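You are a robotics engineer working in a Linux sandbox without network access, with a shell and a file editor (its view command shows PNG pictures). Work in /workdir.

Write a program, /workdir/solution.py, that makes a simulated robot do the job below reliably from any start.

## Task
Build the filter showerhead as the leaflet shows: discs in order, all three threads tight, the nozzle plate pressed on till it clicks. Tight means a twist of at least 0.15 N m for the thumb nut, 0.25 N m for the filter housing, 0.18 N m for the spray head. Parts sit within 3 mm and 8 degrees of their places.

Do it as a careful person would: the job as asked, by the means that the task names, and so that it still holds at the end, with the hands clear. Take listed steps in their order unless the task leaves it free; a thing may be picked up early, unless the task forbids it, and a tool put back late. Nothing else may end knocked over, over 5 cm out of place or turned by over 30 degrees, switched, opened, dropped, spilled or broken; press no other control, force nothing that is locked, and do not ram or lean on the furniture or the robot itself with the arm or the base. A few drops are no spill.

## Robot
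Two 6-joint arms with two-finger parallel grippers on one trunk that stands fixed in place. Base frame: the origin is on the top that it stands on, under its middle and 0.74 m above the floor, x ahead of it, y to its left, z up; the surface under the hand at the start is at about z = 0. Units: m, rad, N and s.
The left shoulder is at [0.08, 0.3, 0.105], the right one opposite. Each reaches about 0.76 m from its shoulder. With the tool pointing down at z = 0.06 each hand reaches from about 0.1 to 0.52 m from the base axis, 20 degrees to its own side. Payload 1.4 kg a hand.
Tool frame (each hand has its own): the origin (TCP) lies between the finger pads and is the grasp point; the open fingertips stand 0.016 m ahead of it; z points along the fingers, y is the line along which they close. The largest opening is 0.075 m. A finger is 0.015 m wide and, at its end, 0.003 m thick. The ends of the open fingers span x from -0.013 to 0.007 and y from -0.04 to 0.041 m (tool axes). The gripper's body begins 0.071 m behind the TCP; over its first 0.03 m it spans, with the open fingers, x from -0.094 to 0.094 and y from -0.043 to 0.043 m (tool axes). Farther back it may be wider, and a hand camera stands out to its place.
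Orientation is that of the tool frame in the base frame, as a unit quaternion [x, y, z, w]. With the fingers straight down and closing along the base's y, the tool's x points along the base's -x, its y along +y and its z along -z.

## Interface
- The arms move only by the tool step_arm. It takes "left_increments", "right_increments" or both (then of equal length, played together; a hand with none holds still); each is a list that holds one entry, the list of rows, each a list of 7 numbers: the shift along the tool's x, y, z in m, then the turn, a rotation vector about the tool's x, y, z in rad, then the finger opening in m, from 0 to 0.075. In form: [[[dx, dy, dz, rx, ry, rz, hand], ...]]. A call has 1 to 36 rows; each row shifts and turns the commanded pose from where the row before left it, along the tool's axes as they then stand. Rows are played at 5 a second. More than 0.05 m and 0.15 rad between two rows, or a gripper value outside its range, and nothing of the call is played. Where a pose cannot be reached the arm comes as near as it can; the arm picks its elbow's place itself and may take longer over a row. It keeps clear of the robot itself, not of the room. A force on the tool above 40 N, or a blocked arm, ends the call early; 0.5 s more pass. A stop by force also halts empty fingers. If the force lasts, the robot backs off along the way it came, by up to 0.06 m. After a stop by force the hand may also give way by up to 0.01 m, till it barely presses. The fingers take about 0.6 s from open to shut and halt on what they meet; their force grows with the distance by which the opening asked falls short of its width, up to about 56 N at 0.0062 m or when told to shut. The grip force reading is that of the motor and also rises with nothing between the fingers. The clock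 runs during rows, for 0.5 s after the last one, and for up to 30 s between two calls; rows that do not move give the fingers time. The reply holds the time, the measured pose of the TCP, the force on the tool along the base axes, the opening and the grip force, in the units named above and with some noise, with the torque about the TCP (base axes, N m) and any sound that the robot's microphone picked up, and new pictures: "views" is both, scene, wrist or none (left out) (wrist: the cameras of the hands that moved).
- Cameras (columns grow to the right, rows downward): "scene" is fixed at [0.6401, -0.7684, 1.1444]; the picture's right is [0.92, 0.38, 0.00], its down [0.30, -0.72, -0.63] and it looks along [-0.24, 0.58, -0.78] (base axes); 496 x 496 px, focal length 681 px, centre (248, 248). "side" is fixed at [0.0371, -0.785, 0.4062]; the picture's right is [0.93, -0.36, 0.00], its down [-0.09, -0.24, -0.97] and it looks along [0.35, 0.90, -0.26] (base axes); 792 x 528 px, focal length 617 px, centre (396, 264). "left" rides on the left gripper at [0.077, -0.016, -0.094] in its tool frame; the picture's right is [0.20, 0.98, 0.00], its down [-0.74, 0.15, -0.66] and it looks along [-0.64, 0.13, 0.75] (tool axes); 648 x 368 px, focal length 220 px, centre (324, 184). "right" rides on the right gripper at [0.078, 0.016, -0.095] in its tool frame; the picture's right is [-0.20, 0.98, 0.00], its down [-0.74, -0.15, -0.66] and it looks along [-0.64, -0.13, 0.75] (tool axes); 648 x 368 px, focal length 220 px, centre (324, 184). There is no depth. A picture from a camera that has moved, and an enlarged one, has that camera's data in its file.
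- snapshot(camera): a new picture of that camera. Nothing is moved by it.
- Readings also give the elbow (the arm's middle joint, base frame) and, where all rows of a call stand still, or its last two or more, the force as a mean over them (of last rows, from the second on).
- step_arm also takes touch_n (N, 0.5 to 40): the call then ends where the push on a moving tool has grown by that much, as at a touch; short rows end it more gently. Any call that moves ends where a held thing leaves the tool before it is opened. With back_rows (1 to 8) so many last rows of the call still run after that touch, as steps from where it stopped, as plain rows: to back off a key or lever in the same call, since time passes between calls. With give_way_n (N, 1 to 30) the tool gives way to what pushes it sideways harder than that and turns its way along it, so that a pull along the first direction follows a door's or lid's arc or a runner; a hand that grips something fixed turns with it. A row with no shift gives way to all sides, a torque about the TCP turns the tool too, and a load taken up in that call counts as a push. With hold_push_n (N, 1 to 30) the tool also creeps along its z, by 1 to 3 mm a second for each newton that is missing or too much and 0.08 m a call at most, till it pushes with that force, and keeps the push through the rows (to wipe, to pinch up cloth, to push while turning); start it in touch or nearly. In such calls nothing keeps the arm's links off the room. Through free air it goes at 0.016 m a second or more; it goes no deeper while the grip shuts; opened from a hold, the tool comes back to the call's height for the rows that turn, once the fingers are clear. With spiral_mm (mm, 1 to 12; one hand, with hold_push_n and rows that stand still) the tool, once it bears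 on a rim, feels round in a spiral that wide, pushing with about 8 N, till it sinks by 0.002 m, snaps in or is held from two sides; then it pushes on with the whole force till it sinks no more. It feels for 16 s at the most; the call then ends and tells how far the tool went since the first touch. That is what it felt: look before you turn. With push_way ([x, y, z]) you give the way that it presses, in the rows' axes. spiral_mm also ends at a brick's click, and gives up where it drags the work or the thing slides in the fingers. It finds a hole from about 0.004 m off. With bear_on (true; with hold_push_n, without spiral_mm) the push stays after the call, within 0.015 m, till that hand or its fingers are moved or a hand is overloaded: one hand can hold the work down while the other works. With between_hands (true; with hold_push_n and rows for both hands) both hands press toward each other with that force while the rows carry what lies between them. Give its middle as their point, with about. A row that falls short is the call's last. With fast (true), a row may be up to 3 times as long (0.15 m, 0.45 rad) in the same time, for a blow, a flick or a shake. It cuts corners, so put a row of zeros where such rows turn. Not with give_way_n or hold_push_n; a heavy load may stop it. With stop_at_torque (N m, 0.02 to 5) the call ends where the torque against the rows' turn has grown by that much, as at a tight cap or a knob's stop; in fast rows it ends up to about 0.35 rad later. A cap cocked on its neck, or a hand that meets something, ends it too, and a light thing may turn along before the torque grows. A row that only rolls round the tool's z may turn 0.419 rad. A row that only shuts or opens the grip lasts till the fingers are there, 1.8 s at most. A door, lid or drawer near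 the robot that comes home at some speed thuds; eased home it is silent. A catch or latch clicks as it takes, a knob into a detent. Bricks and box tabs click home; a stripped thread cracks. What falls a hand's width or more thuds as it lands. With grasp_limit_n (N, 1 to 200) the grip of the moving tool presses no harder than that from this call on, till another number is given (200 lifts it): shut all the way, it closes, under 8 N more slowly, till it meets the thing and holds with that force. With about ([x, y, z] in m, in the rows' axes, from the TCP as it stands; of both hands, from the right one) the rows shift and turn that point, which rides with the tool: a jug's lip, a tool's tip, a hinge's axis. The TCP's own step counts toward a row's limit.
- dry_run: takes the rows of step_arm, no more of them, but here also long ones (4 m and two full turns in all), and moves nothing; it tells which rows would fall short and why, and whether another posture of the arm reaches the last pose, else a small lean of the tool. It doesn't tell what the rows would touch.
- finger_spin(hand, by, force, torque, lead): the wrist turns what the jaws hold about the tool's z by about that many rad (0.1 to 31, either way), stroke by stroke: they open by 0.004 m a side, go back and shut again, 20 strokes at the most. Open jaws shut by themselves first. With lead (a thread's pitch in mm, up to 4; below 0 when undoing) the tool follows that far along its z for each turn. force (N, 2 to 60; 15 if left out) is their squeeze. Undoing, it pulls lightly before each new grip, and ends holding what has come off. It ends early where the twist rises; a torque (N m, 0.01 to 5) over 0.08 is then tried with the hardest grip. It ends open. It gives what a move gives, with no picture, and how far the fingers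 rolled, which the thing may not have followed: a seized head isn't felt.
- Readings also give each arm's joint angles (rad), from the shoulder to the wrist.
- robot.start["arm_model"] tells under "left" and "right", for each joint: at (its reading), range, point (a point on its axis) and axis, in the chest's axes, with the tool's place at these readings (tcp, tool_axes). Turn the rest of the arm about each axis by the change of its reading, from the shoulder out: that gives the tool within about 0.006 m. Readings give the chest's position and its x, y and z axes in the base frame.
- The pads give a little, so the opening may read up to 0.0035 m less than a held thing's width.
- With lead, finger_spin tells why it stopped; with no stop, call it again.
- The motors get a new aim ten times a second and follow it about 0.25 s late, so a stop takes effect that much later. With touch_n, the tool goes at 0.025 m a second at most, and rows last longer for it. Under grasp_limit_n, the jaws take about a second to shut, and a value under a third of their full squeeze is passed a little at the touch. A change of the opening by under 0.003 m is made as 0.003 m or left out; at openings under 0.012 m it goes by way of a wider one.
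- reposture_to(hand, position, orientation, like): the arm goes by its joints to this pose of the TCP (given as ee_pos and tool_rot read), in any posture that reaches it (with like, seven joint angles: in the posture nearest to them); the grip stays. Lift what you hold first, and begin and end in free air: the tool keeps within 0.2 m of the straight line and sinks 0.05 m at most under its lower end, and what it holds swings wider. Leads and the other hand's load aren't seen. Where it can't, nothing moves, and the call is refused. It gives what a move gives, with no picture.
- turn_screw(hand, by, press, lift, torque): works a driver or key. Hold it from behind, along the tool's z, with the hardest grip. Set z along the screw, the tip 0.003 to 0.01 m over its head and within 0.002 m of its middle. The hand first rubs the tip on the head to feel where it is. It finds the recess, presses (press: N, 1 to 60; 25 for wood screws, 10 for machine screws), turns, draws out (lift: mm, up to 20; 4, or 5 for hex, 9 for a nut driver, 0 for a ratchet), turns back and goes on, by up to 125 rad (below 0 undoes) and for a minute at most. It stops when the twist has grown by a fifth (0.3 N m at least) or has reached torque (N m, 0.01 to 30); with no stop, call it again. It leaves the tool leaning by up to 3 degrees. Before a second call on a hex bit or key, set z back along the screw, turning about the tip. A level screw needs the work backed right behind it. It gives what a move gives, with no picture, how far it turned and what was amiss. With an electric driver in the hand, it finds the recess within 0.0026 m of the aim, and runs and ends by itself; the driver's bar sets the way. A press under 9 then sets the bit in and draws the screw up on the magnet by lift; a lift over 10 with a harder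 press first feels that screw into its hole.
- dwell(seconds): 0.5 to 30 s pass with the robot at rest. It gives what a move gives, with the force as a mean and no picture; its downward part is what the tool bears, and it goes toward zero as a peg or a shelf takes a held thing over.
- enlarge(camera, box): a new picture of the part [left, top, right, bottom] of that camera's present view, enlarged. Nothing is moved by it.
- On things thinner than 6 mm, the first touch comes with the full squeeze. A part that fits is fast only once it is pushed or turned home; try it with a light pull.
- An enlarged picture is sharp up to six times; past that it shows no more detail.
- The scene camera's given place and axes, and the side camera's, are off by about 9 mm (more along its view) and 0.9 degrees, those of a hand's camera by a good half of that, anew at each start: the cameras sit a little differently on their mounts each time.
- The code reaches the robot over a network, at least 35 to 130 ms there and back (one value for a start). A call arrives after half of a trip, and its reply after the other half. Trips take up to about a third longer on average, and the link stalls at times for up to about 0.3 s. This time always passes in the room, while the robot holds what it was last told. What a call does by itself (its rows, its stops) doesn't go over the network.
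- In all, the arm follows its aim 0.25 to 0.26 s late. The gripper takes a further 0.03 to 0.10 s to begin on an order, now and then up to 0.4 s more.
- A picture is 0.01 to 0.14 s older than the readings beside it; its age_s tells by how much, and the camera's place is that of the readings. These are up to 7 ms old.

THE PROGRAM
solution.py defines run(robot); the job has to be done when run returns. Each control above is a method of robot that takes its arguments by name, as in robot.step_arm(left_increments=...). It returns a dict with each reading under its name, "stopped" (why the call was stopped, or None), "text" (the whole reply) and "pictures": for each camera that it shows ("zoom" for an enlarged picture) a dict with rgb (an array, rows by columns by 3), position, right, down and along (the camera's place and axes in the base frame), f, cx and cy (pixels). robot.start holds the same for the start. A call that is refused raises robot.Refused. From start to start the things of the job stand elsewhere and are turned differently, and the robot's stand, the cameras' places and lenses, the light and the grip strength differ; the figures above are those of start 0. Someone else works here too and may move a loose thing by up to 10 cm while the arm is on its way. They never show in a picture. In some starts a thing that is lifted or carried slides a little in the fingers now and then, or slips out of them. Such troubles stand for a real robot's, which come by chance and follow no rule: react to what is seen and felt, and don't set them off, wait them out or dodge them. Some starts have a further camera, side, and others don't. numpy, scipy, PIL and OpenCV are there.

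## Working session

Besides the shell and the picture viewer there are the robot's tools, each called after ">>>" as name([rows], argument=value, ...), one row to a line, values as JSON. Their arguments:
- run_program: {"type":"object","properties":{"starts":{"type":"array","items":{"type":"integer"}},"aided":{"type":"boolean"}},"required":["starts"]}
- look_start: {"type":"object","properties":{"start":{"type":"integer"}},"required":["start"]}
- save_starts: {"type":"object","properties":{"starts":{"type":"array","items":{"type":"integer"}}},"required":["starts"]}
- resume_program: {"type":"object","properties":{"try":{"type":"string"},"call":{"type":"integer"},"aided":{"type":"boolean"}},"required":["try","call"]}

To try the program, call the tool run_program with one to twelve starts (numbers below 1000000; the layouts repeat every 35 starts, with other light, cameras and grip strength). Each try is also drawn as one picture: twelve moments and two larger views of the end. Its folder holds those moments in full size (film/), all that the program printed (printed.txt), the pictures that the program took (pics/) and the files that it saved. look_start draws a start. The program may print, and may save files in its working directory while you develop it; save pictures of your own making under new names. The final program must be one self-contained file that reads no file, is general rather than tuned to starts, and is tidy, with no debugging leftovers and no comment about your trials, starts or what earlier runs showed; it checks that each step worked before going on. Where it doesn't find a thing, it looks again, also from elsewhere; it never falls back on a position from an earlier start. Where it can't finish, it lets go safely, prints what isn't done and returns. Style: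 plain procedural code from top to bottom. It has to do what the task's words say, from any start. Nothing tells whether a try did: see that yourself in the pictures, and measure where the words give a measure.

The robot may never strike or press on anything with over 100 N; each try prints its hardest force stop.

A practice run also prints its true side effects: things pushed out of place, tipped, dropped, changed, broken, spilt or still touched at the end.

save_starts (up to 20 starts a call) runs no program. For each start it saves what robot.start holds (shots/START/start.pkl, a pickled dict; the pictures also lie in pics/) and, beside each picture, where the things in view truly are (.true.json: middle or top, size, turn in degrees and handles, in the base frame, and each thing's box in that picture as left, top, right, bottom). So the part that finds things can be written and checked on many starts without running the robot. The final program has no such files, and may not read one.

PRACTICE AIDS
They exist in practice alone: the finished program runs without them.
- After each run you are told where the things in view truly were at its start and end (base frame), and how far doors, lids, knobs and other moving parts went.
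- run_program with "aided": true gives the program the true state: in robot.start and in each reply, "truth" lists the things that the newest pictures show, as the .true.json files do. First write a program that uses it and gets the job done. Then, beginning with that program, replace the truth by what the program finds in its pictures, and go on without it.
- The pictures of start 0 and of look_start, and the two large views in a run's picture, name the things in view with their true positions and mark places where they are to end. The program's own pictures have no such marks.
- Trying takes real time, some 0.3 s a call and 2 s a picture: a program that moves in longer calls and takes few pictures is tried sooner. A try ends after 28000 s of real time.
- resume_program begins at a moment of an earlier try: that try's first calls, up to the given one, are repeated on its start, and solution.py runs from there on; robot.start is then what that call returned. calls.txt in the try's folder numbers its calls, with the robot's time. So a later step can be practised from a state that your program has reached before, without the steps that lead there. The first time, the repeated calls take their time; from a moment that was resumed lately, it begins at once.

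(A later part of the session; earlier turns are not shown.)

```bash
cd /workdir; cat src/i_parts.py
```

```text
# ---------------------------------------------------------------- the parts

def profile(*rows):
    """Radius and height (mm) along the side of a round body, and whether a rim shows there."""
    return np.array(rows, float) * [0.001, 0.001, 1]


def disc(hole, radius, height):
    return profile((hole, 0, 1), (radius, 0, 0), (radius, 0.3, 1), (radius, height - 0.7, 1), (radius - 0.7, height, 0),
                   (hole + 1.4, height, 0), (hole, height - 1.4, 1), (hole, 0, 0))


def band(inner, outer, height):
    return profile((inner, 0.5, 1), (inner + 0.5, 0, 0), (outer - 0.5, 0, 0), (outer, 0.5, 1), (outer, height - 0.5, 1),
                   (outer - 0.5, height, 0), (inner + 0.5, height, 0), (inner, height - 0.5, 1), (inner, 0.5, 0))


DISC, MESH = disc(5.6, 23, 13), disc(5.6, 23, 8)

# The marks by which each thing is found, and its shape.
KINDS = {
    "leaflet": ("leaflet", None), "board": ("board", None),
    "stand": ("block", profile((0, 52, 0), (31, 52, 1), (31, 60, 1), (24.3, 60, 0), (24.3, 73, 0), (23, 74, 1), (4.9, 74, 0),
                               (4.9, 154, 1), (4.5, 154, 0), (4.5, 165.5, 0), (4.1, 166, 0), (4.1, 168, 1), (0, 168, 0))),
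    "copper disc": ("copper", DISC), "clay disc": ("clay", DISC), "zeolite disc": ("zeolite", DISC),
    "carbon disc": ("carbon", DISC), "thumb nut": ("nut", disc(5.3, 14, 13)),
    "first mesh": ("pale", MESH), "second mesh": ("pale", MESH), "calcium disc": ("pale", DISC),
    "spray head": ("head", profile((0, 0, 0), (15.6, 0, 1), (15.6, 24.7, 0), (29, 43.5, 0), (29, 53.5, 1), (25, 53.5, 0),
                                   (25, 60.8, 0), (23.8, 62, 1), (0, 62, 0))),
    "nozzle plate": ("plate", profile((0, 0, 0), (29, 0, 1), (29, 10.5, 1), (27, 12.5, 0), (0, 12.5, 0))),
    "flow limiter": ("limiter", profile((0, 0, 0), (5.2, 0, 0), (6.5, 1, 1), (6.5, 18.5, 1), (5.2, 20, 1), (0, 20, 0))),
    "housing": ("housing", profile((0, 16, 0), (24.8, 16, 0), (24.8, 1.5, 0), (26.3, 0, 1), (29, 0, 1), (29, 16, 1), (28.4, 16, 0),
                                   (28.4, 110.5, 1), (28.4, 113.5, 1), (24, 116, 0), (10.4, 116, 0), (10.2, 131, 1),
                                   (8.4, 131, 0), (7, 129.6, 1), (7, 120, 0), (0, 120, 0))),
    "seal": ("seal", band(25, 29.4, 5)), "washer": ("washer", band(7.1, 10.4, 5)),
}


def thing_at(name, pose):
    """A thing lying at a pose of its marks; its play says how far it may be from there sideways, in height and in tilt."""
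    axes = tipped(pose)
    thing = {"name": name, "shape": KINDS[name][1], "p": pose[:3], "axis": axes[:, 2], "yaw": pose[5], "play": (0.01, 0.001, 0)}
    if name == "housing":
        thing.update(p=pose[:3] + axes @ [-0.0655, 0, 0.029], axis=axes[:, 0], play=(0.01, 0.002, 0.05))
    elif name in ("seal", "washer"):
        thing.update(p=pose[:3] + 0.0175 * axes[:, 2], play=(0.005, 0.003, 0.2))
    return thing


def middle_of(thing):
    return thing["p"] + (0 if thing["shape"] is None else thing["axis"] * thing["shape"][:, 1].max() / 2)


def note(thing):
    """Enters a thing, with the room that it takes, among those that are known."""
    name, p, yaw = thing["name"], thing["p"], thing["yaw"]
    if name == "leaflet":
        posts = [post(p + turn(2, yaw) @ [0, y, 0], 0, top, (0.215, 0.1 - top / 3), yaw) for y, top in ((0.012, 0.04), (0.02, 0.1), (0.03, 0.16), (0.04, 0.22), (0.05, 0.28))]
    elif name == "board":
        posts = [post(p, 0, 0.008, (0.07, 0.04), yaw), post(p + turn(2, yaw) @ [-0.024, 0, 0], 0, 0.016, (0.015, 0.034), yaw),
                 post(p + turn(2, yaw) @ [0.046, 0, 0], 0, 0.014, (0.006, 0.006), yaw)]
    elif name == "stand":
        posts = [post(p, 0, 0.031, (0.051, 0.041), yaw), post(p, 0, 0.006, (0.071, 0.012), yaw), post(p, 0.031, 0.075), post(p, 0.005, 0.168)]
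    elif name == "housing" and thing["axis"][2] < 0.7:
        yaw = np.arctan2(thing["axis"][1], thing["axis"][0])
        posts = [post(middle_of(thing), 0, top, (0.066, half), yaw) for half, top in ((0.029, 0.044), (0.02, 0.058))]
    else:
        (radius, height), lean = thing["shape"][:, :2].max(0), norm(thing["axis"][:2])
        posts = [post(middle_of(thing), np.hypot(radius, lean * height / 2), p[2] + height * abs(thing["axis"][2]) + radius * lean)]
    things[name] = dict(thing, posts=posts)


def spot(name, views, middle=np.array([0.35, 0.05]), reach=0.62):
    """The thing where it fits these views best, and how sure that is; 1 is a clear sight."""
    kind, shape = KINDS[name]
    posts = obstacles(*things) if kind in ("seal", "washer") else obstacles(name, "seal", "washer")
    best = None, 0
    for pose, like in candidates(kind, views, middle, reach, posts, 12 if kind in ("housing", "block") else 3):
        if kind in ("seal", "washer"):
            pose, like = improve(kind, views, pose, np.array([0.004, 0.004, 0.002, 0.3, 0.3, 0]), 400)
        thing = thing_at(name, pose)
        sure = like if shape is None else 0.6 * like + refine([thing], views, (5, 3, 2, 1))[0]
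        if kind == "block":
            turns = np.c_[np.tile([*thing["p"], 0, 0], (60, 1)), np.radians(np.arange(0, 180, 3))]
            thing["yaw"] = turns[likeness(kind, views, turns).argmax(), 5]
        if sure > best[1]:
            best = thing, sure
    return best


# ---------------------------------------------------------------- looking over the table

SURVEY = np.array([[-0.3, -0.3, 1.7, 1.3, 0.3, -1.1], [0, -0.3, 1.8, 1.2, 0.5, -1.7], [0.2, -0.2, 1.4, 1.4, 0.6, -1.9],
                   [1, -0.1, 1.7, 1.4, 1, -1.2], [1.1, -0.5, 1.9, 1.3, 0.4, -1.8], [0.4, -0.5, 1.8, 1.3, 0.2, -1.2],
                   [-0.2, -0.45, 1.8, 1.35, 0, 0], [-0.6, -0.4, 1.8, 1.3, -0.4, 1.4]])


def sweep(hand):
    """Pictures of the table from high postures."""
    views = []
    for q in SURVEY:
        travel(hand, q * [SIDE[hand], 1, 1, 1, SIDE[hand], SIDE[hand]])
        views.append(snapshot(hand))
    travel(hand, REST)
    return views


def identify(views):
    """Calibrates the arms on the views and finds everything in them."""
    calibrate_roughly(views)
    for name in KINDS:
        if name == "spray head":
            discs = [thing for thing in things.values() if thing["shape"] is not None]
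            refine(discs, views, (3, 2, 1), arms=True)
            pale = sorted(discs[-3:], key=lambda thing: thing["p"][2] + thing["shape"][:, 1].max())
            for thing, called in zip(pale, ("first mesh", "second mesh", "calcium disc")):
                thing.update(name=called, shape=KINDS[called][1], p=thing["p"] * [1, 1, 0])
            for thing in discs:
                note(thing)
        near = (things["board"]["p"], 0.08) if name in ("seal", "washer") else (np.array([0.35, 0.05]), 0.85 if name == "leaflet" else 0.62)
        thing, sure = spot(name, views, *near)
        thing["sure"] = sure  # dev
        note(thing)


def look_at(hand, point, tilt=0.3, distance=0.2, swing=0.0, slant=-0.25, more_posts=()):
    """Takes a hand's camera to where it sees a point about as asked; tells whether there is such a place.

    The swing is counted from the way the arm reaches out, the slant from the middle of the picture toward the fingers."""
    wishes = np.stack(np.meshgrid(np.arange(-1.8, 1.81, 0.15), np.arange(-0.6, 0.61, 0.15), (1, 1.2, 1.45)), -1).reshape(-1, 3)
    axes = tool_axes(bearing(hand, point) + swing + wishes[:, 0], tilt + wishes[:, 1])
    offset, camera = camera_at(hand, np.zeros(3), axes)
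    q = joints_for(hand, point - offset - unit(camera @ [0, slant, 1]) * distance * wishes[:, 2:], axes)
    cost = norm(wishes * [1, 1.5, 1.5] - [0, 0, 1.5])
    cost[(slack(q) < 0.08) | (clearance(hand, q, np.vstack([obstacles(), *more_posts]), 0.04) < 0.02)] = np.inf
    if np.isfinite(cost.min()):
        travel(hand, q[cost.argmin()])
    return np.isfinite(cost.min())


def survey():
    for hand in SIDE:
        follow(hand, np.linspace(joints(hand), REST, 9)[1:])
    views = []
    for hand in SIDE:
        views += sweep(hand)
        find_cast(views[-len(SURVEY):])
        find_tips(views[-len(SURVEY):])
    state["views"] = list(views)
    identify(views)
    rod = things["stand"]["p"] * [1, 1, 0] + [0, 0, 0.11]
    for hand in SIDE:
        for tilt, distance, swing, slant in ((0.6, 0.19, -0.9, -0.2), (0.85, 0.17, 0, 0), (0.6, 0.19, 0.9, -0.2)):
            if look_at(hand, rod, tilt, distance, swing, slant):
                views += [close_up(hand, rod, 0.075), snapshot(hand)]
        travel(hand, REST)
    firm = [things[name] for name in KINDS if name not in ("leaflet", "board", "housing", "seal", "washer")]
    for thing in firm:
        thing.update(p=thing["p"] * [1, 1, 0], play=(0.01, 0, 0))
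    refine(firm, views, (14, 7, 3, 2, 1), arms=True)
    for thing in firm:
        note(thing)
    for name in ("board", "housing", "seal", "washer"):
        note(spot(name, views, middle_of(things[name]), 0.025)[0])
    return views
```

```bash
cd /workdir; cat src/j_take.py
```

```text
# ---------------------------------------------------------------- taking a part

def fitting(entry, lands, seat, tips, beyond, grip, tilts):
    return {"entry": entry / 1000, "lands": lands / 1000, "seat": seat / 1000, "tips": tips / 1000, "beyond": beyond / 1000,
            "grip": grip, "tilts": np.radians(tilts)}


# The parts in the leaflet's order. Heights (mm) of a part's foot where it meets the tower, where it is let go and where it ends up;
# how far the fingertips stand over its foot and beyond its middle; the grip in N; the tilts of the hand that suit it.
PARTS = {
    "seal": fitting(74, 88, 60, 1.3, 0, 12, (48, 45, 42)),
    "first mesh": fitting(168, 74, 74, 1.2, 0.5, 15, (42,)),
    "copper disc": fitting(168, 82, 82, 1.5, 1, 15, (38, 42)),
    "calcium disc": fitting(168, 95, 95, 1.5, 1, 15, (34, 38, 30, 42)),
    "carbon disc": fitting(168, 108, 108, 1.5, 1, 15, (34, 38, 30, 42)),
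    "clay disc": fitting(168, 121, 121, 1.5, 1, 15, (34, 38, 30, 42)),
    "zeolite disc": fitting(168, 134, 134, 1.5, 1, 15, (34, 38, 30, 42)),
    "second mesh": fitting(168, 147, 147, 1.2, 0.5, 15, (34, 38, 30, 42)),
    "thumb nut": fitting(168, 164, 155, 3.5, 1.5, 30, (38, 42, 34, 30)),
    "housing": fitting(155, 70.7, 65.2, 70, 10, 30, (60, 66, 72, 78, 84, 90)),
    "flow limiter": fitting(196, 187, 185, 11.5, 1, 10, (42, 46, 38, 34, 30)),
    "washer": fitting(205, 208, 196.2, 1, 0, 3, (42, 46, 50, 38, 34, 30)),
    "spray head": fitting(201, 188, 183, 39, 4, 30, (50, 55, 45, 60, 40)),
    "nozzle plate": fitting(245, 238.2, 236.7, 1.5, 1, 15, (42, 38, 34)),
}
# For each thread: the twist (N m) that is asked for, and that at which running it down ends.
THREADS = {"thumb nut": (0.15, 0.22), "housing": (0.25, 0.28), "spray head": (0.18, 0.22)}
# For each rubber ring: its colour, the opening of the fingers that push it home, and their force (N).
RINGS = {"seal": ("red", 0.0498, 9), "washer": ("black", 0.016, 3)}
PITCH = 0.0016
CORNER = np.array([0.007, 0, 0.016])
HEADINGS = np.radians(np.arange(-180, 180, 6))


def size_of(name):
    """The radius and height of a part."""
    return KINDS[name][1][:, :2].max(0)


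def span_of(name):
    """The width of what the fingers close on, and how far its middle lies beside the part's: the seal is taken by its wall."""
    inner, outer = KINDS[name][1][0, 0], size_of(name)[0]
    return (outer - inner, (outer + inner) / 2) if name == "seal" else (2 * outer, 0)


def gap_for(name):
    return min(WIDE, span_of(name)[0] + (0.01 if name == "seal" else 0.016))


def tower_at(height):
    return np.array([*things["stand"]["p"][:2], height])


def hold_pose(name, p, axis, heading, tilt):
    """The tool pose that holds a part whose foot is at p. A ring overhangs its rest, so there the fingers reach under its foot."""
    axes = frame(axis) @ tool_axes(heading, tilt)
    way = 1 if tilt > -0.5 else -1
    beyond = way * (PARTS[name]["beyond"] + 0.008 * (way * tilt - np.clip(way * tilt, 0.5, 1.05)))
    tips = -0.001 if name in RINGS and 0.012 < p[2] < 0.025 and axis[2] > 0.93 else PARTS[name]["tips"]
    return p + apply(frame(axis) @ turn(2, heading), [beyond, span_of(name)[1], tips - 0.012 * min(np.sin(tilt), 0)]) - axes @ CORNER, axes


def ways_up(hand, p):
    """Points on a long and on a short way up from the table; far out, they slant toward the arm."""
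    out = (p - foot(hand))[..., None, :] * [1, 1, 0]
    slant = np.clip((norm(out)[..., None] - 0.52) / 0.1, 0, 1) * unit(out)
    way = np.c_[[0, 0.02, 0.045, 0.075]] * UP - np.c_[[0, 0, 0.012, 0.03]] * slant
    return p[..., None, None, :] + np.stack([way, 0.55 * way], -3)


def way_costs(hand, name, p, axes):
    return awkwardness(hand, ways_up(hand, p), axes[..., None, None, :, :], obstacles(name), gap_for(name)) + [0, 0.5]


def way_up(hand, name, p, axes):
    return ways_up(hand, p)[way_costs(hand, name, p, axes).argmin()]


def clear_height(name):
    """The height of a part's foot at which it is well above the tower."""
    return max(PARTS[name]["entry"], 0.168) + 0.02


def around_tower(name):
    """The obstacles for a hand that works on the tower."""
    posts = obstacles(name)
    return posts[(norm(posts[:, :2] - tower_at(0)[:2]) > 0.01) | (posts[:, 4] > 0)]


def heading_costs(hand, name, p, axes, gap):
    """How awkward each heading is for going down the tower; the tool poses are those for height 0."""
    heights = np.linspace(PARTS[name]["seat"], clear_height(name), 4)
    cost = awkwardness(hand, p[:, None] + heights[:, None] * UP, axes[:, None], around_tower(name), gap)
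    return cost + 0.2 * abs((HEADINGS - bearing(hand, tower_at(0)) + np.pi) % (2 * np.pi) - np.pi)


def best_at_tower(hand, name, tilt):
    """How awkward it is to put a part on the tower with this hand and tilt, and the best heading for it."""
    cost = heading_costs(hand, name, *hold_pose(name, tower_at(0), UP, HEADINGS, tilt), gap_for(name))
    return cost.min(), HEADINGS[cost.argmin()]


def best_on_table(hand, thing, tilt):
    """How awkward it is to take a thing where it lies with this hand and tilt, and the best heading for it."""
    name = thing["name"]
    p, axes = hold_pose(name, thing["p"], thing["axis"], HEADINGS, tilt)
    roll = abs(axes[:, 2, 1])
    level = roll < 0.4
    cost = way_costs(hand, name, p[level], axes[level]).min(-1) + 4 * roll[level]
    cost += 0.2 * (tilt < 0) + 0.05 * (1 + unit(axes[level, :2, 0]) @ unit(thing["p"] - foot(hand))[:2])
    cost += sum(0.3 * np.maximum(np.cos(HEADINGS[level] - grasp[2]), 0) ** 4 for grasp in tried if grasp[0] == name)
    return cost.min(), HEADINGS[level][cost.argmin()]


def choose_grasp(thing, uses):
    """The cost, hand, tilt and heading of the best way to take a thing, among uses given as cost, hand and tilt."""
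    best = np.inf, None, None, None
    for use, hand, tilt in sorted(uses):
        if use < best[0]:
            cost, heading = best_on_table(hand, thing, tilt)
            best = (use + cost, hand, tilt, heading) if use + cost < best[0] else best
    return best


def uses_at_tower(name):
    return [(best_at_tower(hand, name, tilt)[0] + 0.03 * rank, hand, tilt) for hand in SIDE for rank, tilt in enumerate(PARTS[name]["tilts"])]


def free_places(name):
    """A part as it would lie at various free places of the table."""
    places = np.stack(np.meshgrid(np.arange(0.2, 0.56, 0.02), np.arange(-0.36, 0.37, 0.02)), -1).reshape(-1, 2)
    room, laid = beside(places, obstacles(name)).min(1) - max(size_of(name) * [1, 0.5]), []
    around = np.c_[places, np.zeros(len(places))][:, None] + hoop(35, 0)
    room[share(state["views"], "table", around).mean(-1) < 0.5] = 0
    while room.max() > 0.015 and len(laid) < 120:
        place = places[room.argmax()]
        room[norm(places - place) < 0.07] = 0
        for yaw in np.radians(np.arange(-90, 91, 30)) if name == "housing" else (0,):
            thing = thing_at(name, np.array([*place, 0, 0, 0, yaw]))
            laid.append(thing if name == "housing" else dict(thing, p=thing["p"] * [1, 1, 0]))
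    return laid


def choose_shift(thing, uses):
    """The cost, hand, tilt and heading of the best way to move a thing to an easier place, and the thing as it will lie there."""
    tilts = np.radians(np.r_[70:131:10, -110:-49:10] if thing["name"] == "housing" else np.r_[-20:41:10, 44, 47, 50])
    picks = sorted((*best_on_table(hand, thing, tilt), hand, tilt) for hand in SIDE for tilt in tilts)[:4]
    best = np.inf, None, None, None, None
    for laid in free_places(thing["name"]):
        cost, hand, tilt, _ = choose_grasp(laid, [(cost, hand, tilt) for cost, _, hand, tilt in picks])
        if cost < best[0]:
            cost += choose_grasp(laid, [use for use in uses if use[0] + cost < best[0]])[0]
        if cost < best[0]:
            best = cost, hand, tilt, best_on_table(hand, thing, tilt)[1], laid
    return best


def best_fit(guesses, view, reach):
    """The guess that fits a view best once it is refined, and how sure that is; a clear fit ends the search."""
    sure = []
    while len(sure) < len(guesses) and max(sure, default=0) < 0.55:
        sure.append(refine([guesses[len(sure)]], [view], (reach, 3, 1.5, 0.7))[0] - 0.02 * bool(sure))
    return guesses[np.argmax(sure)], max(sure)


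def seen_closely(hand, thing, reach):
    """The thing as a close look from this hand shows it, or None if it is not within reach (mm) of its place."""
    view = close_up(hand, middle_of(thing), max(size_of(thing["name"]) * [1, 0.5]) + reach / 1000)
    guesses = [dict(thing, play=(reach / 2000, 0.003, thing["play"][2]))]
    guesses += [dict(guesses[0], p=thing["p"] + farther * unit(thing["p"] - view["p"]), axis=UP if thing["axis"][2] > 0.97 else thing["axis"])
                for farther in (-reach / 2000, 0, reach / 2000)]
    seen, sure = best_fit(guesses, view, reach)
    trace("look", view, [seen], f"{thing['name']} {sure:.2f} {np.round((seen['p'] - thing['p']) * 1000, 1)} {np.round(seen['axis'], 2)}", [thing])  # dev
    return seen if sure > 0.36 else None


def holding(hand, name):
    span = span_of(name)[0]
    return (span / 5 if name in RINGS else span - 0.007) < width(hand) < span + 0.003


def grip(hand, name, force):
    """Closes the fingers on a part and tells whether they hold it."""
    fingers(hand, 0, force)
    send(hand, still(hand, 3))
    return holding(hand, name)


def keep_in_hand(hand, thing):
    """Notes how a thing sits in a hand."""
    p, axes = pose(hand)
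    held.clear()
    held.update(thing, hand=hand, p=(thing["p"] - p) @ axes, axis=thing["axis"] @ axes)
    radius, height = size_of(thing["name"])
    load[hand] = [(*(held["p"] + along * held["axis"]), radius) for along in np.linspace(min(radius, height / 2), max(height - radius, height / 2), 3)]


def in_hand(hand):
    p, axes = pose(hand)
    thing = dict(held, p=p + axes @ held["p"], axis=axes @ held["axis"])
    return dict(thing, dent=axes[:, 1] * max(0.96 - width(hand) / span_of("washer")[0], 0)) if held["name"] == "washer" else thing


def let_go(hand):
    load[hand] = ()
    fingers(hand, gap_for(held["name"]), step=0.0031)


def lift(hand, way, axes):
    """Takes the hand up from the table along a way."""
    corners = [pose(hand)] + [(point, axes) for point in way[1:2] if point[2] > pose(hand)[0][2]] + [(way[-1], axes)]
    follow(hand, np.vstack([joints_for(hand, *line(a, b, 0.012)) for a, b in zip(corners, corners[1:])]))


def take(name, hand, tilt, heading):
    """Picks a part up; tells whether it was at its place and came along."""
    thing = things[name]
    fingers(hand, gap_for(name))
    p, axes = hold_pose(name, thing["p"], thing["axis"], heading, tilt)
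    way = way_up(hand, name, p, axes) - p
    travel(hand, joints_for(hand, p + way[-1], axes))
    for reach in (12, 5):
        thing = seen_closely(hand, thing, reach)
        if thing is None:
            lift(hand, p + way, axes)
            return False
        p, axes = hold_pose(name, thing["p"], thing["axis"], heading, tilt)
        if reach > 5:
            near = p + (size_of(name)[1] * abs(thing["axis"][2]) / 4 + 0.018) * UP
            glide(hand, near + 0.002 * UP, axes, 0.01)
            settle(hand, near, axes, 0.001, 4)
    sink(hand, p, axes, 0.009)
    say("  at", np.round((pose(hand)[0] - p) * 1000, 1))  # dev
    gripped = grip(hand, name, PARTS[name]["grip"])
    say("  grip", status(hand))  # dev
    at, turned = pose(hand)
    keep_in_hand(hand, dict(thing, p=thing["p"] - ((middle_of(thing) - at) @ turned[:, 1] + span_of(name)[1]) * turned[:, 1]))
    tried.append((name, hand, heading))
    if not gripped:
        let_go(hand)
    lift(hand, p + way, axes)
    if gripped and not holding(hand, name):
        raise Slip(f"the {name} did not come along")
    return gripped


def carry_pose(hand, goal, axes=None, axis=UP):
    """The tool pose, with about these axes, at which the held part has its foot at the goal and this axis."""
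    axes = pose(hand)[1] if axes is None else axes
    lean = np.cross(axes @ held["axis"], axis)
    axes = rot(unit(lean) * np.arcsin(norm(lean))) @ axes
    return goal - axes @ held["p"], axes


def lay_down(hand, laid, tilt):
    """Puts the held part on the table, to lie as given."""
    axes = hold_pose(laid["name"], laid["p"], laid["axis"], best_on_table(hand, laid, tilt)[1], tilt)[1]
    p, axes = carry_pose(hand, laid["p"], axes, laid["axis"])
    way = way_up(hand, laid["name"], p, axes) - p
    travel(hand, joints_for(hand, p + way[-1], axes))
    glide(hand, p + 0.015 * UP, axes)
    sink(hand, p - 0.002 * UP, axes, 0.009)
    let_go(hand)
    note(laid)
    lift(hand, p + way, axes)


def put_aside(hand):
    """Lays the held part on the handiest free place of the table."""
    tilt = np.arctan2(-held["axis"][0], -held["axis"][2])
    ways = [(best_on_table(hand, laid, tilt - less)[0] + 5 * less, less, laid) for laid in free_places(held["name"]) for less in (0, 0.15)]
    cost, less, laid = min(ways, key=lambda way: way[0], default=(np.inf, 0, None))
    if np.isinf(cost):
        raise Trouble(f"there is no place to lay the {held['name']} down")
    held["axis"] = turn(1, -less) @ held["axis"]
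    lay_down(hand, laid, tilt - less)


def find_again(name, place):
    """Looks for a part near a place, then all over the table."""
    views = []
    for hand in sorted(SIDE, key=lambda hand: norm(place - foot(hand))):
        for swing in (-0.6, 0.6):
            if len(views) < 2 and look_at(hand, place * [1, 1, 0], 0.2, 0.3, swing):
                views.append(snapshot(hand))
        travel(hand, REST)
    thing, sure = spot(name, views, place, 0.16) if views else (None, 0)
    if views: say("  near", round(sure, 2), thing and thing["p"]); [trace("again", view, [thing] if thing else [], name) for view in views]  # dev
    if sure < 0.8:
        state["views"] = sweep("left") + sweep("right")
        thing, sure = spot(name, views + state["views"])
        say("  far", round(sure, 2), thing and thing["p"]); [trace("sweep", view, [thing] if thing else [], name, n=k) for k, view in enumerate(state["views"])]  # dev
    if sure < 0.6:
        raise Trouble(f"the {name} is nowhere to be seen")
    note(thing)


def fetch(name):
    """Takes a part in a way that suits the tower, by way of an easier place if need be; gives the hand and its tilt."""
    uses, shifted = uses_at_tower(name), False
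    for _ in range(6):
        cost, hand, tilt, heading = choose_grasp(things[name], uses)
        shift = choose_shift(things[name], uses) if cost > 0.6 and not shifted or np.isinf(cost) else (np.inf,)
        laid = None
        say(name, hand, round(cost, 2), "shift", shift[:2])  # dev
        if shift[0] + 0.2 < cost:
            cost, hand, tilt, heading, laid = shift
        if np.isinf(cost):
            raise Trouble(f"neither hand can take the {name}")
        travel(OTHER[hand], REST)
        say("  take", np.degrees([tilt, heading]).round(), np.round(things[name]["p"] * 1000), np.round(things[name]["axis"], 2))  # dev
        if not take(name, hand, tilt, heading):
            find_again(name, middle_of(things[name]))
        elif laid is None:
            return hand, tilt
        else:
            lay_down(hand, laid, tilt)
            travel(hand, REST)
            shifted = True
    raise Trouble(f"the {name} could not be picked up")
```

```bash
cd /workdir; cat src/k_fit.py src/l_run.py src/dev.py
```

```text
# ---------------------------------------------------------------- putting a part on the tower

def watch_tower(hand, height, heading):
    """Sets a hand's camera to see the tower across a heading; tells whether it got there."""
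    swing = (heading - bearing(hand, tower_at(0))) % np.pi - np.pi / 2
    return look_at(hand, tower_at(height), 0.7, 0.25, swing, 0, [post(tower_at(0), 0.085, 0.4)])


def tower_view(hand, thing):
    """A close-up of a part at the tower, with the camera placed by the tower itself; None if that is not made out."""
    view, tower = close_up(hand, thing["p"] - 0.005 * UP, 0.045), dict(things["stand"], play=(0.003, 0.0005, 0.01))
    if refine([tower], [view], (6, 3, 1.5, 0.7))[0] < 0.2:
        return None
    if thing["name"] in RINGS:
        view = filtered(view, RINGS[thing["name"]][0])
    back, height = rot(np.cross(tower["axis"], UP)), thing["p"][2]
    state["askew", hand] = tower["p"] + height * tower["axis"] - tower_at(height)
    return dict(view, p=tower_at(0) + back @ (view["p"] - tower["p"]), R=back @ view["R"], tower=things["stand"])


def seen_on_tower(guesses, hands, reach):
    """A part at the tower as the hands' cameras show it; None if they show it near none of the guesses."""
    weights, places = [], []
    for hand in hands:
        view = tower_view(hand, guesses[0])
        part, sure = best_fit([dict(guess, play=(reach / 2000, reach / 2000, 0.1)) for guess in guesses], view, reach) if view else (None, 0)
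        if view: trace("tower", view, [things["stand"], part], f"{hand} {sure:.2f} {np.round((part['p'] - tower_at(0)) * 1000, 1)} {np.round(np.degrees(part['axis'])[:2], 1)} {np.round(state['askew', hand] * 1000, 1)}", [things["stand"], guesses[0]])  # dev
        if sure > 0.25:
            side = unit(np.cross(UP, part["p"] - view["p"]))
            weights.append(sure ** 2 * (np.outer(side, side) + 0.03 * np.eye(3)))
            places.append(weights[-1] @ np.array([part["p"], part["axis"]]).T)
            guesses, reach = [part] + guesses, min(reach, 5)
    if not weights:
        return None
    p, axis = np.linalg.solve(sum(weights), sum(places)).T
    return dict(guesses[0], p=p, axis=unit(axis))


def swivelled(hand, angle):
    """The held part as it would be had it turned between the fingertips."""
    thing, (p, axes) = in_hand(hand), pose(hand)
    tips, turned = p + axes @ CORNER, rot(angle * axes[:, 1])
    return dict(thing, p=tips + turned @ (thing["p"] - tips), axis=turned @ thing["axis"])


def axis_for(part):
    """The axis with which a part is put on: upright, but a ring may keep a slight lean."""
    return part["axis"] if part["name"] in RINGS and norm(part["axis"][:2]) < 0.25 else UP


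def align(hand, hands, goal):
    """Measures how the part sits in the fingers and brings it upright to the goal over the tower."""
    for reach in (10, 4, 4, 4):
        if not holding(hand, held["name"]):
            raise Slip(f"the {held['name']} is no longer in the fingers")
        part = seen_on_tower([swivelled(hand, angle) for angle in (0, 0.2, -0.2, 0.4, -0.4)], hands, reach)
        if part is None:
            raise Trouble(f"the {held['name']} is not seen in the fingers")
        say("  off", np.round((part["p"] - goal) * 1000, 1), np.round(np.degrees(part["axis"][:2]), 1))  # dev
        keep_in_hand(hand, part)
        axis = axis_for(part)
        settle(hand, *carry_pose(hand, goal, axis=axis), 0.0007, 4)
        if norm((part["p"] - goal)[:2]) < 0.002 and norm(part["axis"] - axis) < 0.05:
            return


def lower(hand, name):
    """Lets the held part down to where it lands, feeling to and fro while it is held up; tells whether it got there."""
    entry, lands, axis = PARTS[name]["entry"], PARTS[name]["lands"], axis_for(in_hand(hand))
    p, axes = carry_pose(hand, tower_at(max(entry - 0.006, lands - 0.002)), axis=axis)
    for offset in [np.zeros(3), *hoop(1.3, 0, 6)[[0, 3, 1, 4, 2, 5]]]:
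        sink(hand, p + offset, axes, 0.015)
        say("  sunk", np.round((in_hand(hand)["p"] - tower_at(0)) * 1000, 1), status(hand))  # dev
        if in_hand(hand)["p"][2] < max(entry - 0.003, lands + 0.001):
            if lands < entry - 0.007:
                sink(hand, *carry_pose(hand, tower_at(lands - 0.002) + offset / 2), 0.008)
                say("  landed", np.round((in_hand(hand)["p"] - tower_at(0)) * 1000, 1), status(hand))  # dev
            return in_hand(hand)["p"][2] < lands + 0.003 + 0.3 * max(entry - lands, 0)
    return False


def rise(hand, height):
    p, axes = pose(hand)
    glide(hand, p + height * UP, axes, 0.008)


def put_on(name):
    """Fetches a part and lets it go on the tower."""
    hand, tilt = fetch(name)
    heading, over = best_at_tower(hand, name, tilt)[1], max(PARTS[name]["entry"] + 0.008, PARTS[name]["lands"] + 0.002)
    p, axes = carry_pose(hand, tower_at(0), tool_axes(heading, tilt))
    travel(hand, joints_for(hand, p + clear_height(name) * UP, axes))
    hands = [hand, OTHER[hand]] if watch_tower(OTHER[hand], over, heading) else [hand]
    glide(hand, p + (over + 0.002) * UP, axes, 0.006)
    settle(hand, p + over * UP, axes, 0.001, 3)
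    for _ in range(3):
        align(hand, hands, tower_at(over))
        if lower(hand, name):
            break
        rise(hand, over - in_hand(hand)["p"][2])
    else:
        raise Trouble(f"the {name} does not go on")
    let_go(hand)
    note(dict(things[name], p=tower_at(PARTS[name]["lands"]), axis=UP))
    rise(hand, clear_height(name) - PARTS[name]["lands"])
    return hands


# ---------------------------------------------------------------- driving a part home

def tips_height(hand):
    p, axes = pose(hand)
    return (p + axes @ CORNER)[2]


def tips_over(name, tilt, gap, wish=None):
    """Brings the handiest pair of fingertips over the tower, along a wished heading; gives the hand, heading and pose for height 0."""
    axes = tool_axes(HEADINGS, tilt)
    p = tower_at(0) - axes @ CORNER
    costs = {hand: heading_costs(hand, name, p, axes, gap) + (0 if wish is None else 4 * np.sin(HEADINGS - wish) ** 2) for hand in SIDE}
    hand = min(SIDE, key=lambda hand: costs[hand].min())
    k = costs[hand].argmin()
    if np.isinf(costs[hand][k]):
        raise Trouble(f"neither hand can press on the {name}")
    travel(OTHER[hand], REST)
    fingers(hand, gap)
    travel(hand, joints_for(hand, p[k] + (clear_height(name) + 0.01) * UP, axes[k]))
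    return hand, HEADINGS[k], p[k], axes[k]


def bear_down(hand, goal, force):
    """Pushes down toward a posture ever harder, up to a force or a snap, and eases off; tells whether a snap was heard."""
    heard, push = False, 0
    while push < force and not heard:
        if not follow(hand, [goal] * 3, 1, push + np.array([1, 2, 3])):
            return "heard:" in state["reply"]["text"]
        heard, push = "heard:" in state["reply"]["text"], push + 3
        state["zs"] = state.get("zs", [])[:push // 3 - 1] + [round(float(tips_height(hand)) * 1000, 1)]  # dev
    say("  pushed", push, state["zs"], status(hand))  # dev
    follow(hand, [joints(hand)] * (push // 3 + 1), 1, np.arange(push, -1, -3))
    return heard


def ring_guesses(name):
    """A ring at the heights and leans that it may have on the way to its seat."""
    seat, entry, radius = PARTS[name]["seat"], PARTS[name]["entry"], size_of(name)[0]
    return [dict(things[name], p=tower_at(height) + lift * radius * lean, axis=unit(UP + lean / radius)) for lift in (0, 3, 6, 9, 12)
            for height in np.arange(seat + lift / 1000, entry + 0.002, 0.003) for lean in hoop(lift, 0, 8 if lift else 1)]


def hover(hand, name, p, axes):
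    settle(hand, p + (PARTS[name]["entry"] + 0.013) * UP, axes, 0.0007, 3)


def nudge(hand, name, p, axes):
    """Shifts a ring sideways to the middle between the fingers."""
    outer = size_of(name)[0]
    fingers(hand, 2 * outer + 0.016)
    sink(hand, p + (PARTS[name]["seat"] + 0.003) * UP, axes)
    fingers(hand, 2 * outer, step=0.0031)
    say("  nudged", np.round((pose(hand)[0] - p) * 1000, 1), status(hand))  # dev
    fingers(hand, 2 * outer + 0.016)
    hover(hand, name, p, axes)
    fingers(hand, RINGS[name][1])


def push_home(hand, name, p, axes, inward, force):
    """Pushes a ring down with a fingertip on each side, starting inward of its high side and drawing that over the edge."""
    p = p + (PARTS[name]["seat"] + size_of(name)[1]) * UP
    sink(hand, p + inward - 0.001 * UP, axes, 0.03)
    say("  combed", round(tips_height(hand) * 1000, 1), np.round(inward * 1000, 1))  # dev
    caught = abs(tips_height(hand) - PARTS[name]["entry"]) < 0.0015
    bear_down(hand, joints_for(hand, p - inward if caught else p + inward, axes), force)


def comb(name):
    """Pushes a ring down, each time at its highest side; tells whether it is then seen in its seat."""
    (_, gap, force), seat, outer = RINGS[name], PARTS[name]["seat"], size_of(name)[0]
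    depth, wish, pushes, unseen, home = PARTS[name]["entry"] - seat, None, 0, 0, False
    for count in range(12):
        hand, heading, p, axes = tips_over(name, np.radians(50), gap, wish)
        for step in ("nudge", "push", "check"):
            hover(hand, name, p, axes)
            ring = seen_on_tower(ring_guesses(name), [hand], 4)
            unseen, wish = (unseen + 1) * (ring is None), heading + 1.2
            if unseen:
                break
            high, lean = ring["p"][2] + outer * norm(ring["axis"][:2]) - seat, ring["axis"] @ axes[:, 1]
            home = pushes > 0 and high < min(0.0018 + 0.0002 * count, 0.003)
            if norm(ring["axis"][:2]) > 0.03:
                wish = np.arctan2(ring["axis"][1], ring["axis"][0]) + np.pi / 2
            say("  ring", count, step, hand, np.degrees([heading, wish]).round(), round(high * 1000, 1), np.round(np.degrees(ring["axis"][:2])))  # dev
            if home or (not count and norm(ring["axis"][:2]) > 1.2 * abs(lean) + 0.03):
                break
            middle = p + (state["askew", hand] @ axes[:, 1]) * axes[:, 1]
            if step == "nudge" and high > depth - 0.0005:
                nudge(hand, name, middle, axes)
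            if step == "push":
                most = (0.0014, 0.0008, 0.002)[pushes % 3] + 0.0013 * (high > depth - 0.0033)
                push_home(hand, name, middle, axes, np.clip(0.02 * lean, -most, most) * axes[:, 1], force + 3 * (pushes > 3))
                pushes += 1
        rise(hand, clear_height(name) - tips_height(hand))
        if home or unseen > 2:
            break
    return home


def press(name):
    """Presses on the middle of the plate with the shut fingertips; tells whether it clicked."""
    hand, _, p, axes = tips_over(name, np.radians(40), 0.0)
    top = PARTS[name]["lands"] + size_of(name)[1]
    sink(hand, p + (top - 0.002) * UP, axes)
    clicked = bear_down(hand, joints(hand), 36)
    rise(hand, 0.03)
    return clicked


def twist(hand):
    """The clockwise twist that a hand puts on the tower."""
    return reading(hand, "moment")[2] + np.cross(pose(hand)[0] - tower_at(0), reading(hand, "ft_force"))[2]


def heading_of(hand):
    return np.arctan2(*pose(hand)[1][1::-1, 2])


def widest_stroke(name):
    """The hand and tilt that turn a part farthest at one go, the heading at which to come down, and the stroke's first and last."""
    strokes = []
    for hand in SIDE:
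        for rank, tilt in enumerate(PARTS[name]["tilts"]):
            cost, heading = best_at_tower(hand, name, tilt)
            turns = np.radians(np.arange(-120, 121, 5))
            p, axes = hold_pose(name, tower_at(PARTS[name]["seat"]), UP, heading + turns, tilt)
            free = np.isfinite(awkwardness(hand, p[:, None], axes[:, None], around_tower(name), gap_for(name)))
            ends = np.r_[turns[~free | (slack(joints_for(hand, p, axes)) < 0.08)], turns[[0, -1]]]
            first, last = ends[ends >= 0].min() - 0.09, ends[ends <= 0].max() + 0.09
            strokes.append((cost + 0.1 * rank + last - first, hand, tilt, heading, heading + first, heading + last))
    if np.isinf(min(strokes)[0]):
        raise Trouble(f"neither hand can turn the {name}")
    return min(strokes)[1:]


def swing_round(hand, name, height, tilt, headings, **options):
    """Turns a hand about the tower through these headings; tells whether nothing stopped it."""
    return follow(hand, joints_for(hand, *hold_pose(name, tower_at(height), UP, np.array(headings), tilt)), **options)


def steps(start, end, size):
    return np.linspace(start, end, int(abs(end - start) / size) + 2)[1:]


def tighten(hand, name, height, tilt, last, tight):
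    """Turns a snug part on by small steps, at most to the last heading; tells whether it took this twist."""
    twists = [0, 0]
    for heading in steps(heading_of(hand), last, 0.015)[:30]:
        swing_round(hand, name, height, tilt, [heading], rest=2)
        twists.append(twist(hand))
        if np.mean(twists[-3:]) >= tight or (len(twists) > 13 and max(twists[-4:]) < 0.6 * tight):
            break
    say("  twists", np.round(twists[2:], 2))  # dev
    return np.mean(twists[-3:]) >= tight


def screw(name):
    """Runs a part down its thread stroke by stroke and tightens it; tells whether the twist was reached."""
    hand, tilt, middle, first, last = widest_stroke(name)
    say("  screw", hand, np.degrees([tilt, middle, first, last]).round())  # dev
    (asked, snug), height, heading, stops = THREADS[name], PARTS[name]["lands"], middle, 0
    travel(OTHER[hand], REST)
    fingers(hand, gap_for(name))
    travel(hand, joints_for(hand, *hold_pose(name, tower_at(clear_height(name)), UP, heading, tilt)))
    glide(hand, *hold_pose(name, tower_at(height), UP, heading, tilt), 0.008)
    for _ in range(int(60 / (first - last))):
        start = middle if stops % 2 else first
        swing_round(hand, name, height, tilt, steps(heading, start, 0.13))
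        settle(hand, *hold_pose(name, tower_at(height), UP, start, tilt), 0.001, 3)
        gripped = grip(hand, name, 200 if name == "thumb nut" else PARTS[name]["grip"])
        free = not gripped or swing_round(hand, name, height, tilt, steps(start, last, 0.08), push=2, stop_at_torque=snug)
        done = not free and tighten(hand, name, height, tilt, last, asked * max(1.6 - 0.1 * stops, 1.3))
        heading, stops = heading_of(hand), 0 if free else stops + 1
        say("  stroke", np.degrees(heading).round(), round(twist(hand), 2), round(height * 1000, 1), round((tips_height(hand) - PARTS[name]["tips"]) * 1000, 1), width(hand))  # dev
        height = max(PARTS[name]["seat"], height - PITCH * (start - heading) / (2 * np.pi))
        follow(hand, [joints(hand)] * 2)
        fingers(hand, gap_for(name))
        if done or not gripped:
            break
    swing_round(hand, name, height, tilt, steps(heading, middle, 0.13))
    rise(hand, clear_height(name) - height)
    return done


# ---------------------------------------------------------------- the job

def on_tower(name):
    """Guesses for a part on the tower, from its seat up to where it enters."""
    heights = np.linspace(PARTS[name]["seat"], PARTS[name]["entry"], int((PARTS[name]["entry"] - PARTS[name]["seat"]) / 0.008) + 2)
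    return [dict(things[name], p=tower_at(height), axis=UP) for height in heights[:5]]


def look_on_tower(name):
    """The part as a look at the tower from the side shows it, or None."""
    for hand in SIDE:
        travel(hand, REST)
    for hand in sorted(SIDE, key=lambda hand: norm(tower_at(0) - foot(hand))):
        if watch_tower(hand, PARTS[name]["seat"], bearing(hand, tower_at(0)) + np.pi / 2):
            part = seen_on_tower(on_tower(name), [hand], 6)
            travel(hand, REST)
            if part is not None:
                return part
    return None


def seated(name, part):
    return part is not None and norm(part["p"] - tower_at(PARTS[name]["seat"])) < 0.003 and norm(part["axis"][:2]) < 0.12


def drive_home(name, hands):
    """Pushes, screws or presses a part into its seat, as it needs; tells whether it sits there."""
    if name in RINGS:
        return comb(name)
    if name in THREADS or name == "nozzle plate":
        return (screw if name in THREADS else press)(name) and seated(name, look_on_tower(name))
    return seated(name, seen_on_tower(on_tower(name), hands[-1:], 6)) or seated(name, look_on_tower(name))


def empty_hands():
    """Lays down what a hand still holds, and takes both hands away."""
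    for hand in SIDE:
        if len(load[hand]):
            (put_aside if holding(hand, held["name"]) else let_go)(hand)
    for hand in sorted(SIDE, key=lambda hand: norm(pose(hand)[0] - tower_at(0.15))):
        travel(hand, REST)


def fit(name):
    """Puts a part on the tower, drives it home and makes sure that it sits there."""
    for left in range(5, -1, -1):
        try:
            hands = put_on(name)
            break
        except Trouble as trouble:
            say("TROUBLE", trouble); truth(name)  # dev
            if not left or not len(load[held.get("hand", "left")]):
                raise
            note(dict(things[name], p=in_hand(held["hand"])["p"] * [1, 1, 0]))
            empty_hands()
            find_again(name, middle_of(things[name]))
    if not drive_home(name, hands):
        raise Trouble(f"the {name} does not sit in its place")
    seat = PARTS[name]["seat"]
    shape = KINDS[name][1] + [0, seat, 0]
    note(dict(things[name], p=tower_at(seat), axis=UP))
    things["stand"]["shape"] = np.vstack([things["stand"]["shape"], [0, shape[0, 1], 0], shape, [0, shape[-1, 1], 0]])
    built.append(name)


def assemble():
    for name in PARTS:
        if name not in built:
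            fit(name)
            done_with(name)  # dev


def run(robot):
    begin(robot)
    try:
        survey()
        done_with("survey")  # dev
        assemble()
    except (Trouble, robot.Refused) as trouble:
        print(f"Stopped: {trouble}. Not done: {', '.join(name for name in PARTS if name not in built)}.")
        checkpoint("stopped")  # dev
    try:
        empty_hands()
    except (Trouble, robot.Refused) as trouble:
        print(f"The hands are not clear: {trouble}.")


# ---- development only
import pickle, time, os, resource
np.set_printoptions(precision=4,suppress=True,linewidth=200)
rad=np.radians
_command=command
def say(*a): open('log.txt','a').write(' '.join(str(x) for x in a)+'\n')
def command(name,**kw):
    r=_command(name,**kw); state['n']=state.get('n',0)+1
    if r.get('stopped'): say('STOP',state['n'],r['stopped'][:150])
    for l in r["text"].split("\n") if name!="dry_run" else []:
        if ('sound' in l or 'heard' in l or 'reach' in l or 'commanded' in l) and not l.startswith('stopped'): say('  TEXT',state['n'],l[:200])
    for t in r.get('truth',[]) or []: state.setdefault('truth',{})[t['name']]=t
    return r
SLIM=('hand','other','q','gap','f','c','rgb','p','R','tower')
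def slim(v): return {k:x for k,x in v.items() if k in SLIM}
def checkpoint(tag):
    s={k:v for k,v in state.items() if k not in('robot','views')}
    for h in SIDE:
        if ('tips',h) in s: s['tips',h]=({k:x for k,x in state['tips',h][0].items() if k in('hand','q','gap','f','c')},state['tips',h][1])
    s['reply']={k:v for k,v in state['reply'].items() if k!='pictures'}
    if 'views' in state and state.get('saved') is not state['views']:
        state['viewfile']=s['viewfile']=f'views_{state["n"]}.pkl'; pickle.dump([slim(v) for v in state['views']],open(s['viewfile'],'wb')); state['saved']=state['views']
    s.pop('saved',None)
    pickle.dump((s,errors,aim,opening,load,things,held,built),open(f'ck_{tag.replace(" ","_")}.pkl','wb')); say('== checkpoint',tag,'call',state['n'],'t',state['reply']['t'],'cpu',round(time.process_time()),'MB',resource.getrusage(resource.RUSAGE_SELF).ru_maxrss//1024,'wall',round(time.time())%100000)
def done_with(tag):
    if tag=='survey': say(' '.join(f"{n[:4]}:{t.get('sure',0)*100:.0f}" for n,t in things.items()))
    checkpoint(tag)
def restore(robot,path):
    s,*rest=pickle.load(open('/workdir/runs/'+path,'rb')); state.update(s,robot=robot)
    for a,b in zip((errors,aim,opening,load,things,held),rest): a.update(b)
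    if len(rest)>6: built[:]=rest[6]; state['views']=pickle.load(open('/workdir/runs/'+os.path.dirname(path)+'/'+s['viewfile'],'rb'))
def status(h):
    return f"n{state['n']} F {reading(h,'ft_force')} w {width(h)} g {reading(h,'grasp_force')}"
TN={'first mesh':'mesh','second mesh':'mesh','housing':'filter housing','seal':'housing seal','washer':'rubber','copper disc':'copper','clay disc':'clay','zeolite disc':'zeo','carbon disc':'carb','calcium disc':'calc'}
def trace(tag,view,objs,text,first=(),n=None):
    if n is None: say(' ',tag,state['n'],text)
    os.makedirs('views',exist_ok=True)
    pickle.dump(dict(slim(view),objs=objs,first=first,text=text,errors=dict(errors),cast=state.get(('cast',view['hand']))),open(f'views/{state["n"]:04d}_{"" if n is None else "%02d_"%n}{tag}.pkl','wb'))
def truth(name,h=None):
    if 'truth' not in state: return
    r=command('step_arm',left_increments=[still('left',1)],views='both')
    for t in r.get('truth',[]):
        if t['name'].startswith(TN.get(name,name)):
            say('  TRUE',name,np.round(np.array(t['centre'])*1000).astype(int),'tilt',t['tilt'],'yaw',t['yaw'],'size',t['size'])
def resume(robot,table):
    t=robot.start['t']; path=min(table,key=lambda k:abs(table[k]-t))
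    restore(robot,path); state['reply']=robot.start
    for h in SIDE: opening[h]=round(width(h),4) if width(h)<0.07 else WIDE; load[h]=(); rebase(h)
    say('resumed',path); return path
def show(*heads):
    print(''.join(l[:150] for l in open('log.txt') if l.strip().startswith(heads)))
```

```bash
cd /workdir; grep -H -n "left the tool\|TROUBLE" runs/05[24]_*/log.txt | cut -c1-220; cat summ.py | head -40; cat tr.py; cat sub.py
```

```text
runs/052_start0/log.txt:17:STOP 108 stopped in row 6 (left hand): the held thing left the tool; the commanded pose is now the measured one
runs/052_start1/log.txt:241:STOP 1095 stopped in row 6 (right hand): the held thing left the tool; the commanded pose is now the measured one
runs/054_start2/log.txt:91:STOP 408 stopped in row 1 (left hand): the held thing left the tool; the commanded pose is now the measured one
runs/054_start2/log.txt:92:TROUBLE the clay disc slipped out of the fingers
runs/054_start2/log.txt:229:STOP 1031 stopped in row 7 (right hand): the held thing left the tool; the commanded pose is now the measured one
runs/054_start2/log.txt:230:TROUBLE the flow limiter slipped out of the fingers
runs/054_start3/log.txt:26:STOP 171 stopped in row 6 (left hand): the held thing left the tool; the commanded pose is now the measured one
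runs/054_start3/log.txt:59:TROUBLE neither hand can take the copper disc
runs/054_start7/log.txt:285:STOP 1403 stopped in row 5 (right hand): the held thing left the tool; the commanded pose is now the measured one
runs/054_start7/log.txt:286:TROUBLE the washer slipped out of the fingers
runs/054_start7/log.txt:297:STOP 1429 stopped in row 14 (right hand): the held thing left the tool; the commanded pose is now the measured one
runs/054_start7/log.txt:299:TROUBLE the washer slipped out of the fingers
runs/054_start7/log.txt:306:TROUBLE neither hand can take the washer
import sys,re,glob
for d in sorted(glob.glob(f'/workdir/runs/{sys.argv[1]}_start*'),key=lambda d:int(d.split('start')[1])):
    if len(sys.argv)>2 and d.split('start')[1] not in sys.argv[2:]: continue
    L=open(d+'/log.txt').read().split('\n'); out=[]; ev=[]; seg=[]
    for l in L:
        seg.append(l)
        if l.startswith(('STOP','SLIP','TROUBLE','  TRUE','  near','  far','NOTE')) and 'torque' not in l: ev.append(re.sub(r'stopped in |\(the readings.*|; the commanded.*','',l)[:130])
        if 'heard' in l: ev.append(l[:60])
        if l.startswith('== check'):
            m=re.match(r'== checkpoint (.*) call (\d+) t ([\d.]+)',l); c=lambda k:sum(x.startswith(k) for x in seg)
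            out.append(f"{m[1][:5]}@{m[2]}"+''.join(f' {t}{c(k)}' for t,k,n in (('T','  take',1),('A','  off',2),('S','  sunk',1),('C','  comb ',0),('K','  stroke',0)) if c(k)>n)); seg=[]; t=m[3]
    print('##',d.split('/')[-1],'t',t,open(d+'/printed.txt').read().strip()[:100]); print('  '+' | '.join(out))
    for e in ev: print('    ',e)
from off import *
fake(0)
ims=[]
kw=dict(a.split('=') for a in sys.argv[1:] if '=' in a); cols=int(kw.get('cols',4)); scale=float(kw.get('scale',0.6)); plain=kw.get('plain')
for spec in [a for a in sys.argv[1:] if '=' not in a]:
    run,st,sel=spec.split(':')
    for f in sorted(glob.glob(f'runs/{run}_start{st}/views/*.pkl')):
        b=os.path.basename(f)[:-4]; n=int(b[:4])
        if not any((x.isalpha() and b.endswith('_'+x)) or (not x.isalpha() and int(x.split('-')[0])<=n<=int(x.split('-')[-1])) for x in sel.split(',')): continue
        v=fix(pickle.load(open(f,'rb'))); errors.update(v.get('errors',{})); im=v['rgb'].copy()
        if not plain:
            for o,c in zip(v.get('objs',[]),[(255,0,0),(0,255,0),(255,255,0)]):
                if o['shape'] is not None: draw(v,o['p']+contour(v,o)[0][::2],c,im)
        im=flip(im); cv2.putText(im,f'{st}:{b} '+v.get('text','')[:36],(4,20),0,0.6,(255,255,0),2); ims.append(im)
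montage(ims,min(cols,len(ims)),'/workdir/m.png',scale); print(len(ims))
def sub(f,a,b,n=1):
    p='/workdir/src/'+f; s=open(p).read(); assert s.count(a)>=1,(f,a); open(p,'w').write(s.replace(a,b))
def between(f,a,b,new):
    p='/workdir/src/'+f; s=open(p).read(); i=s.index(a); j=s.index(b,i+1) if b else len(s); open(p,'w').write(s[:i]+new+s[j:])
```

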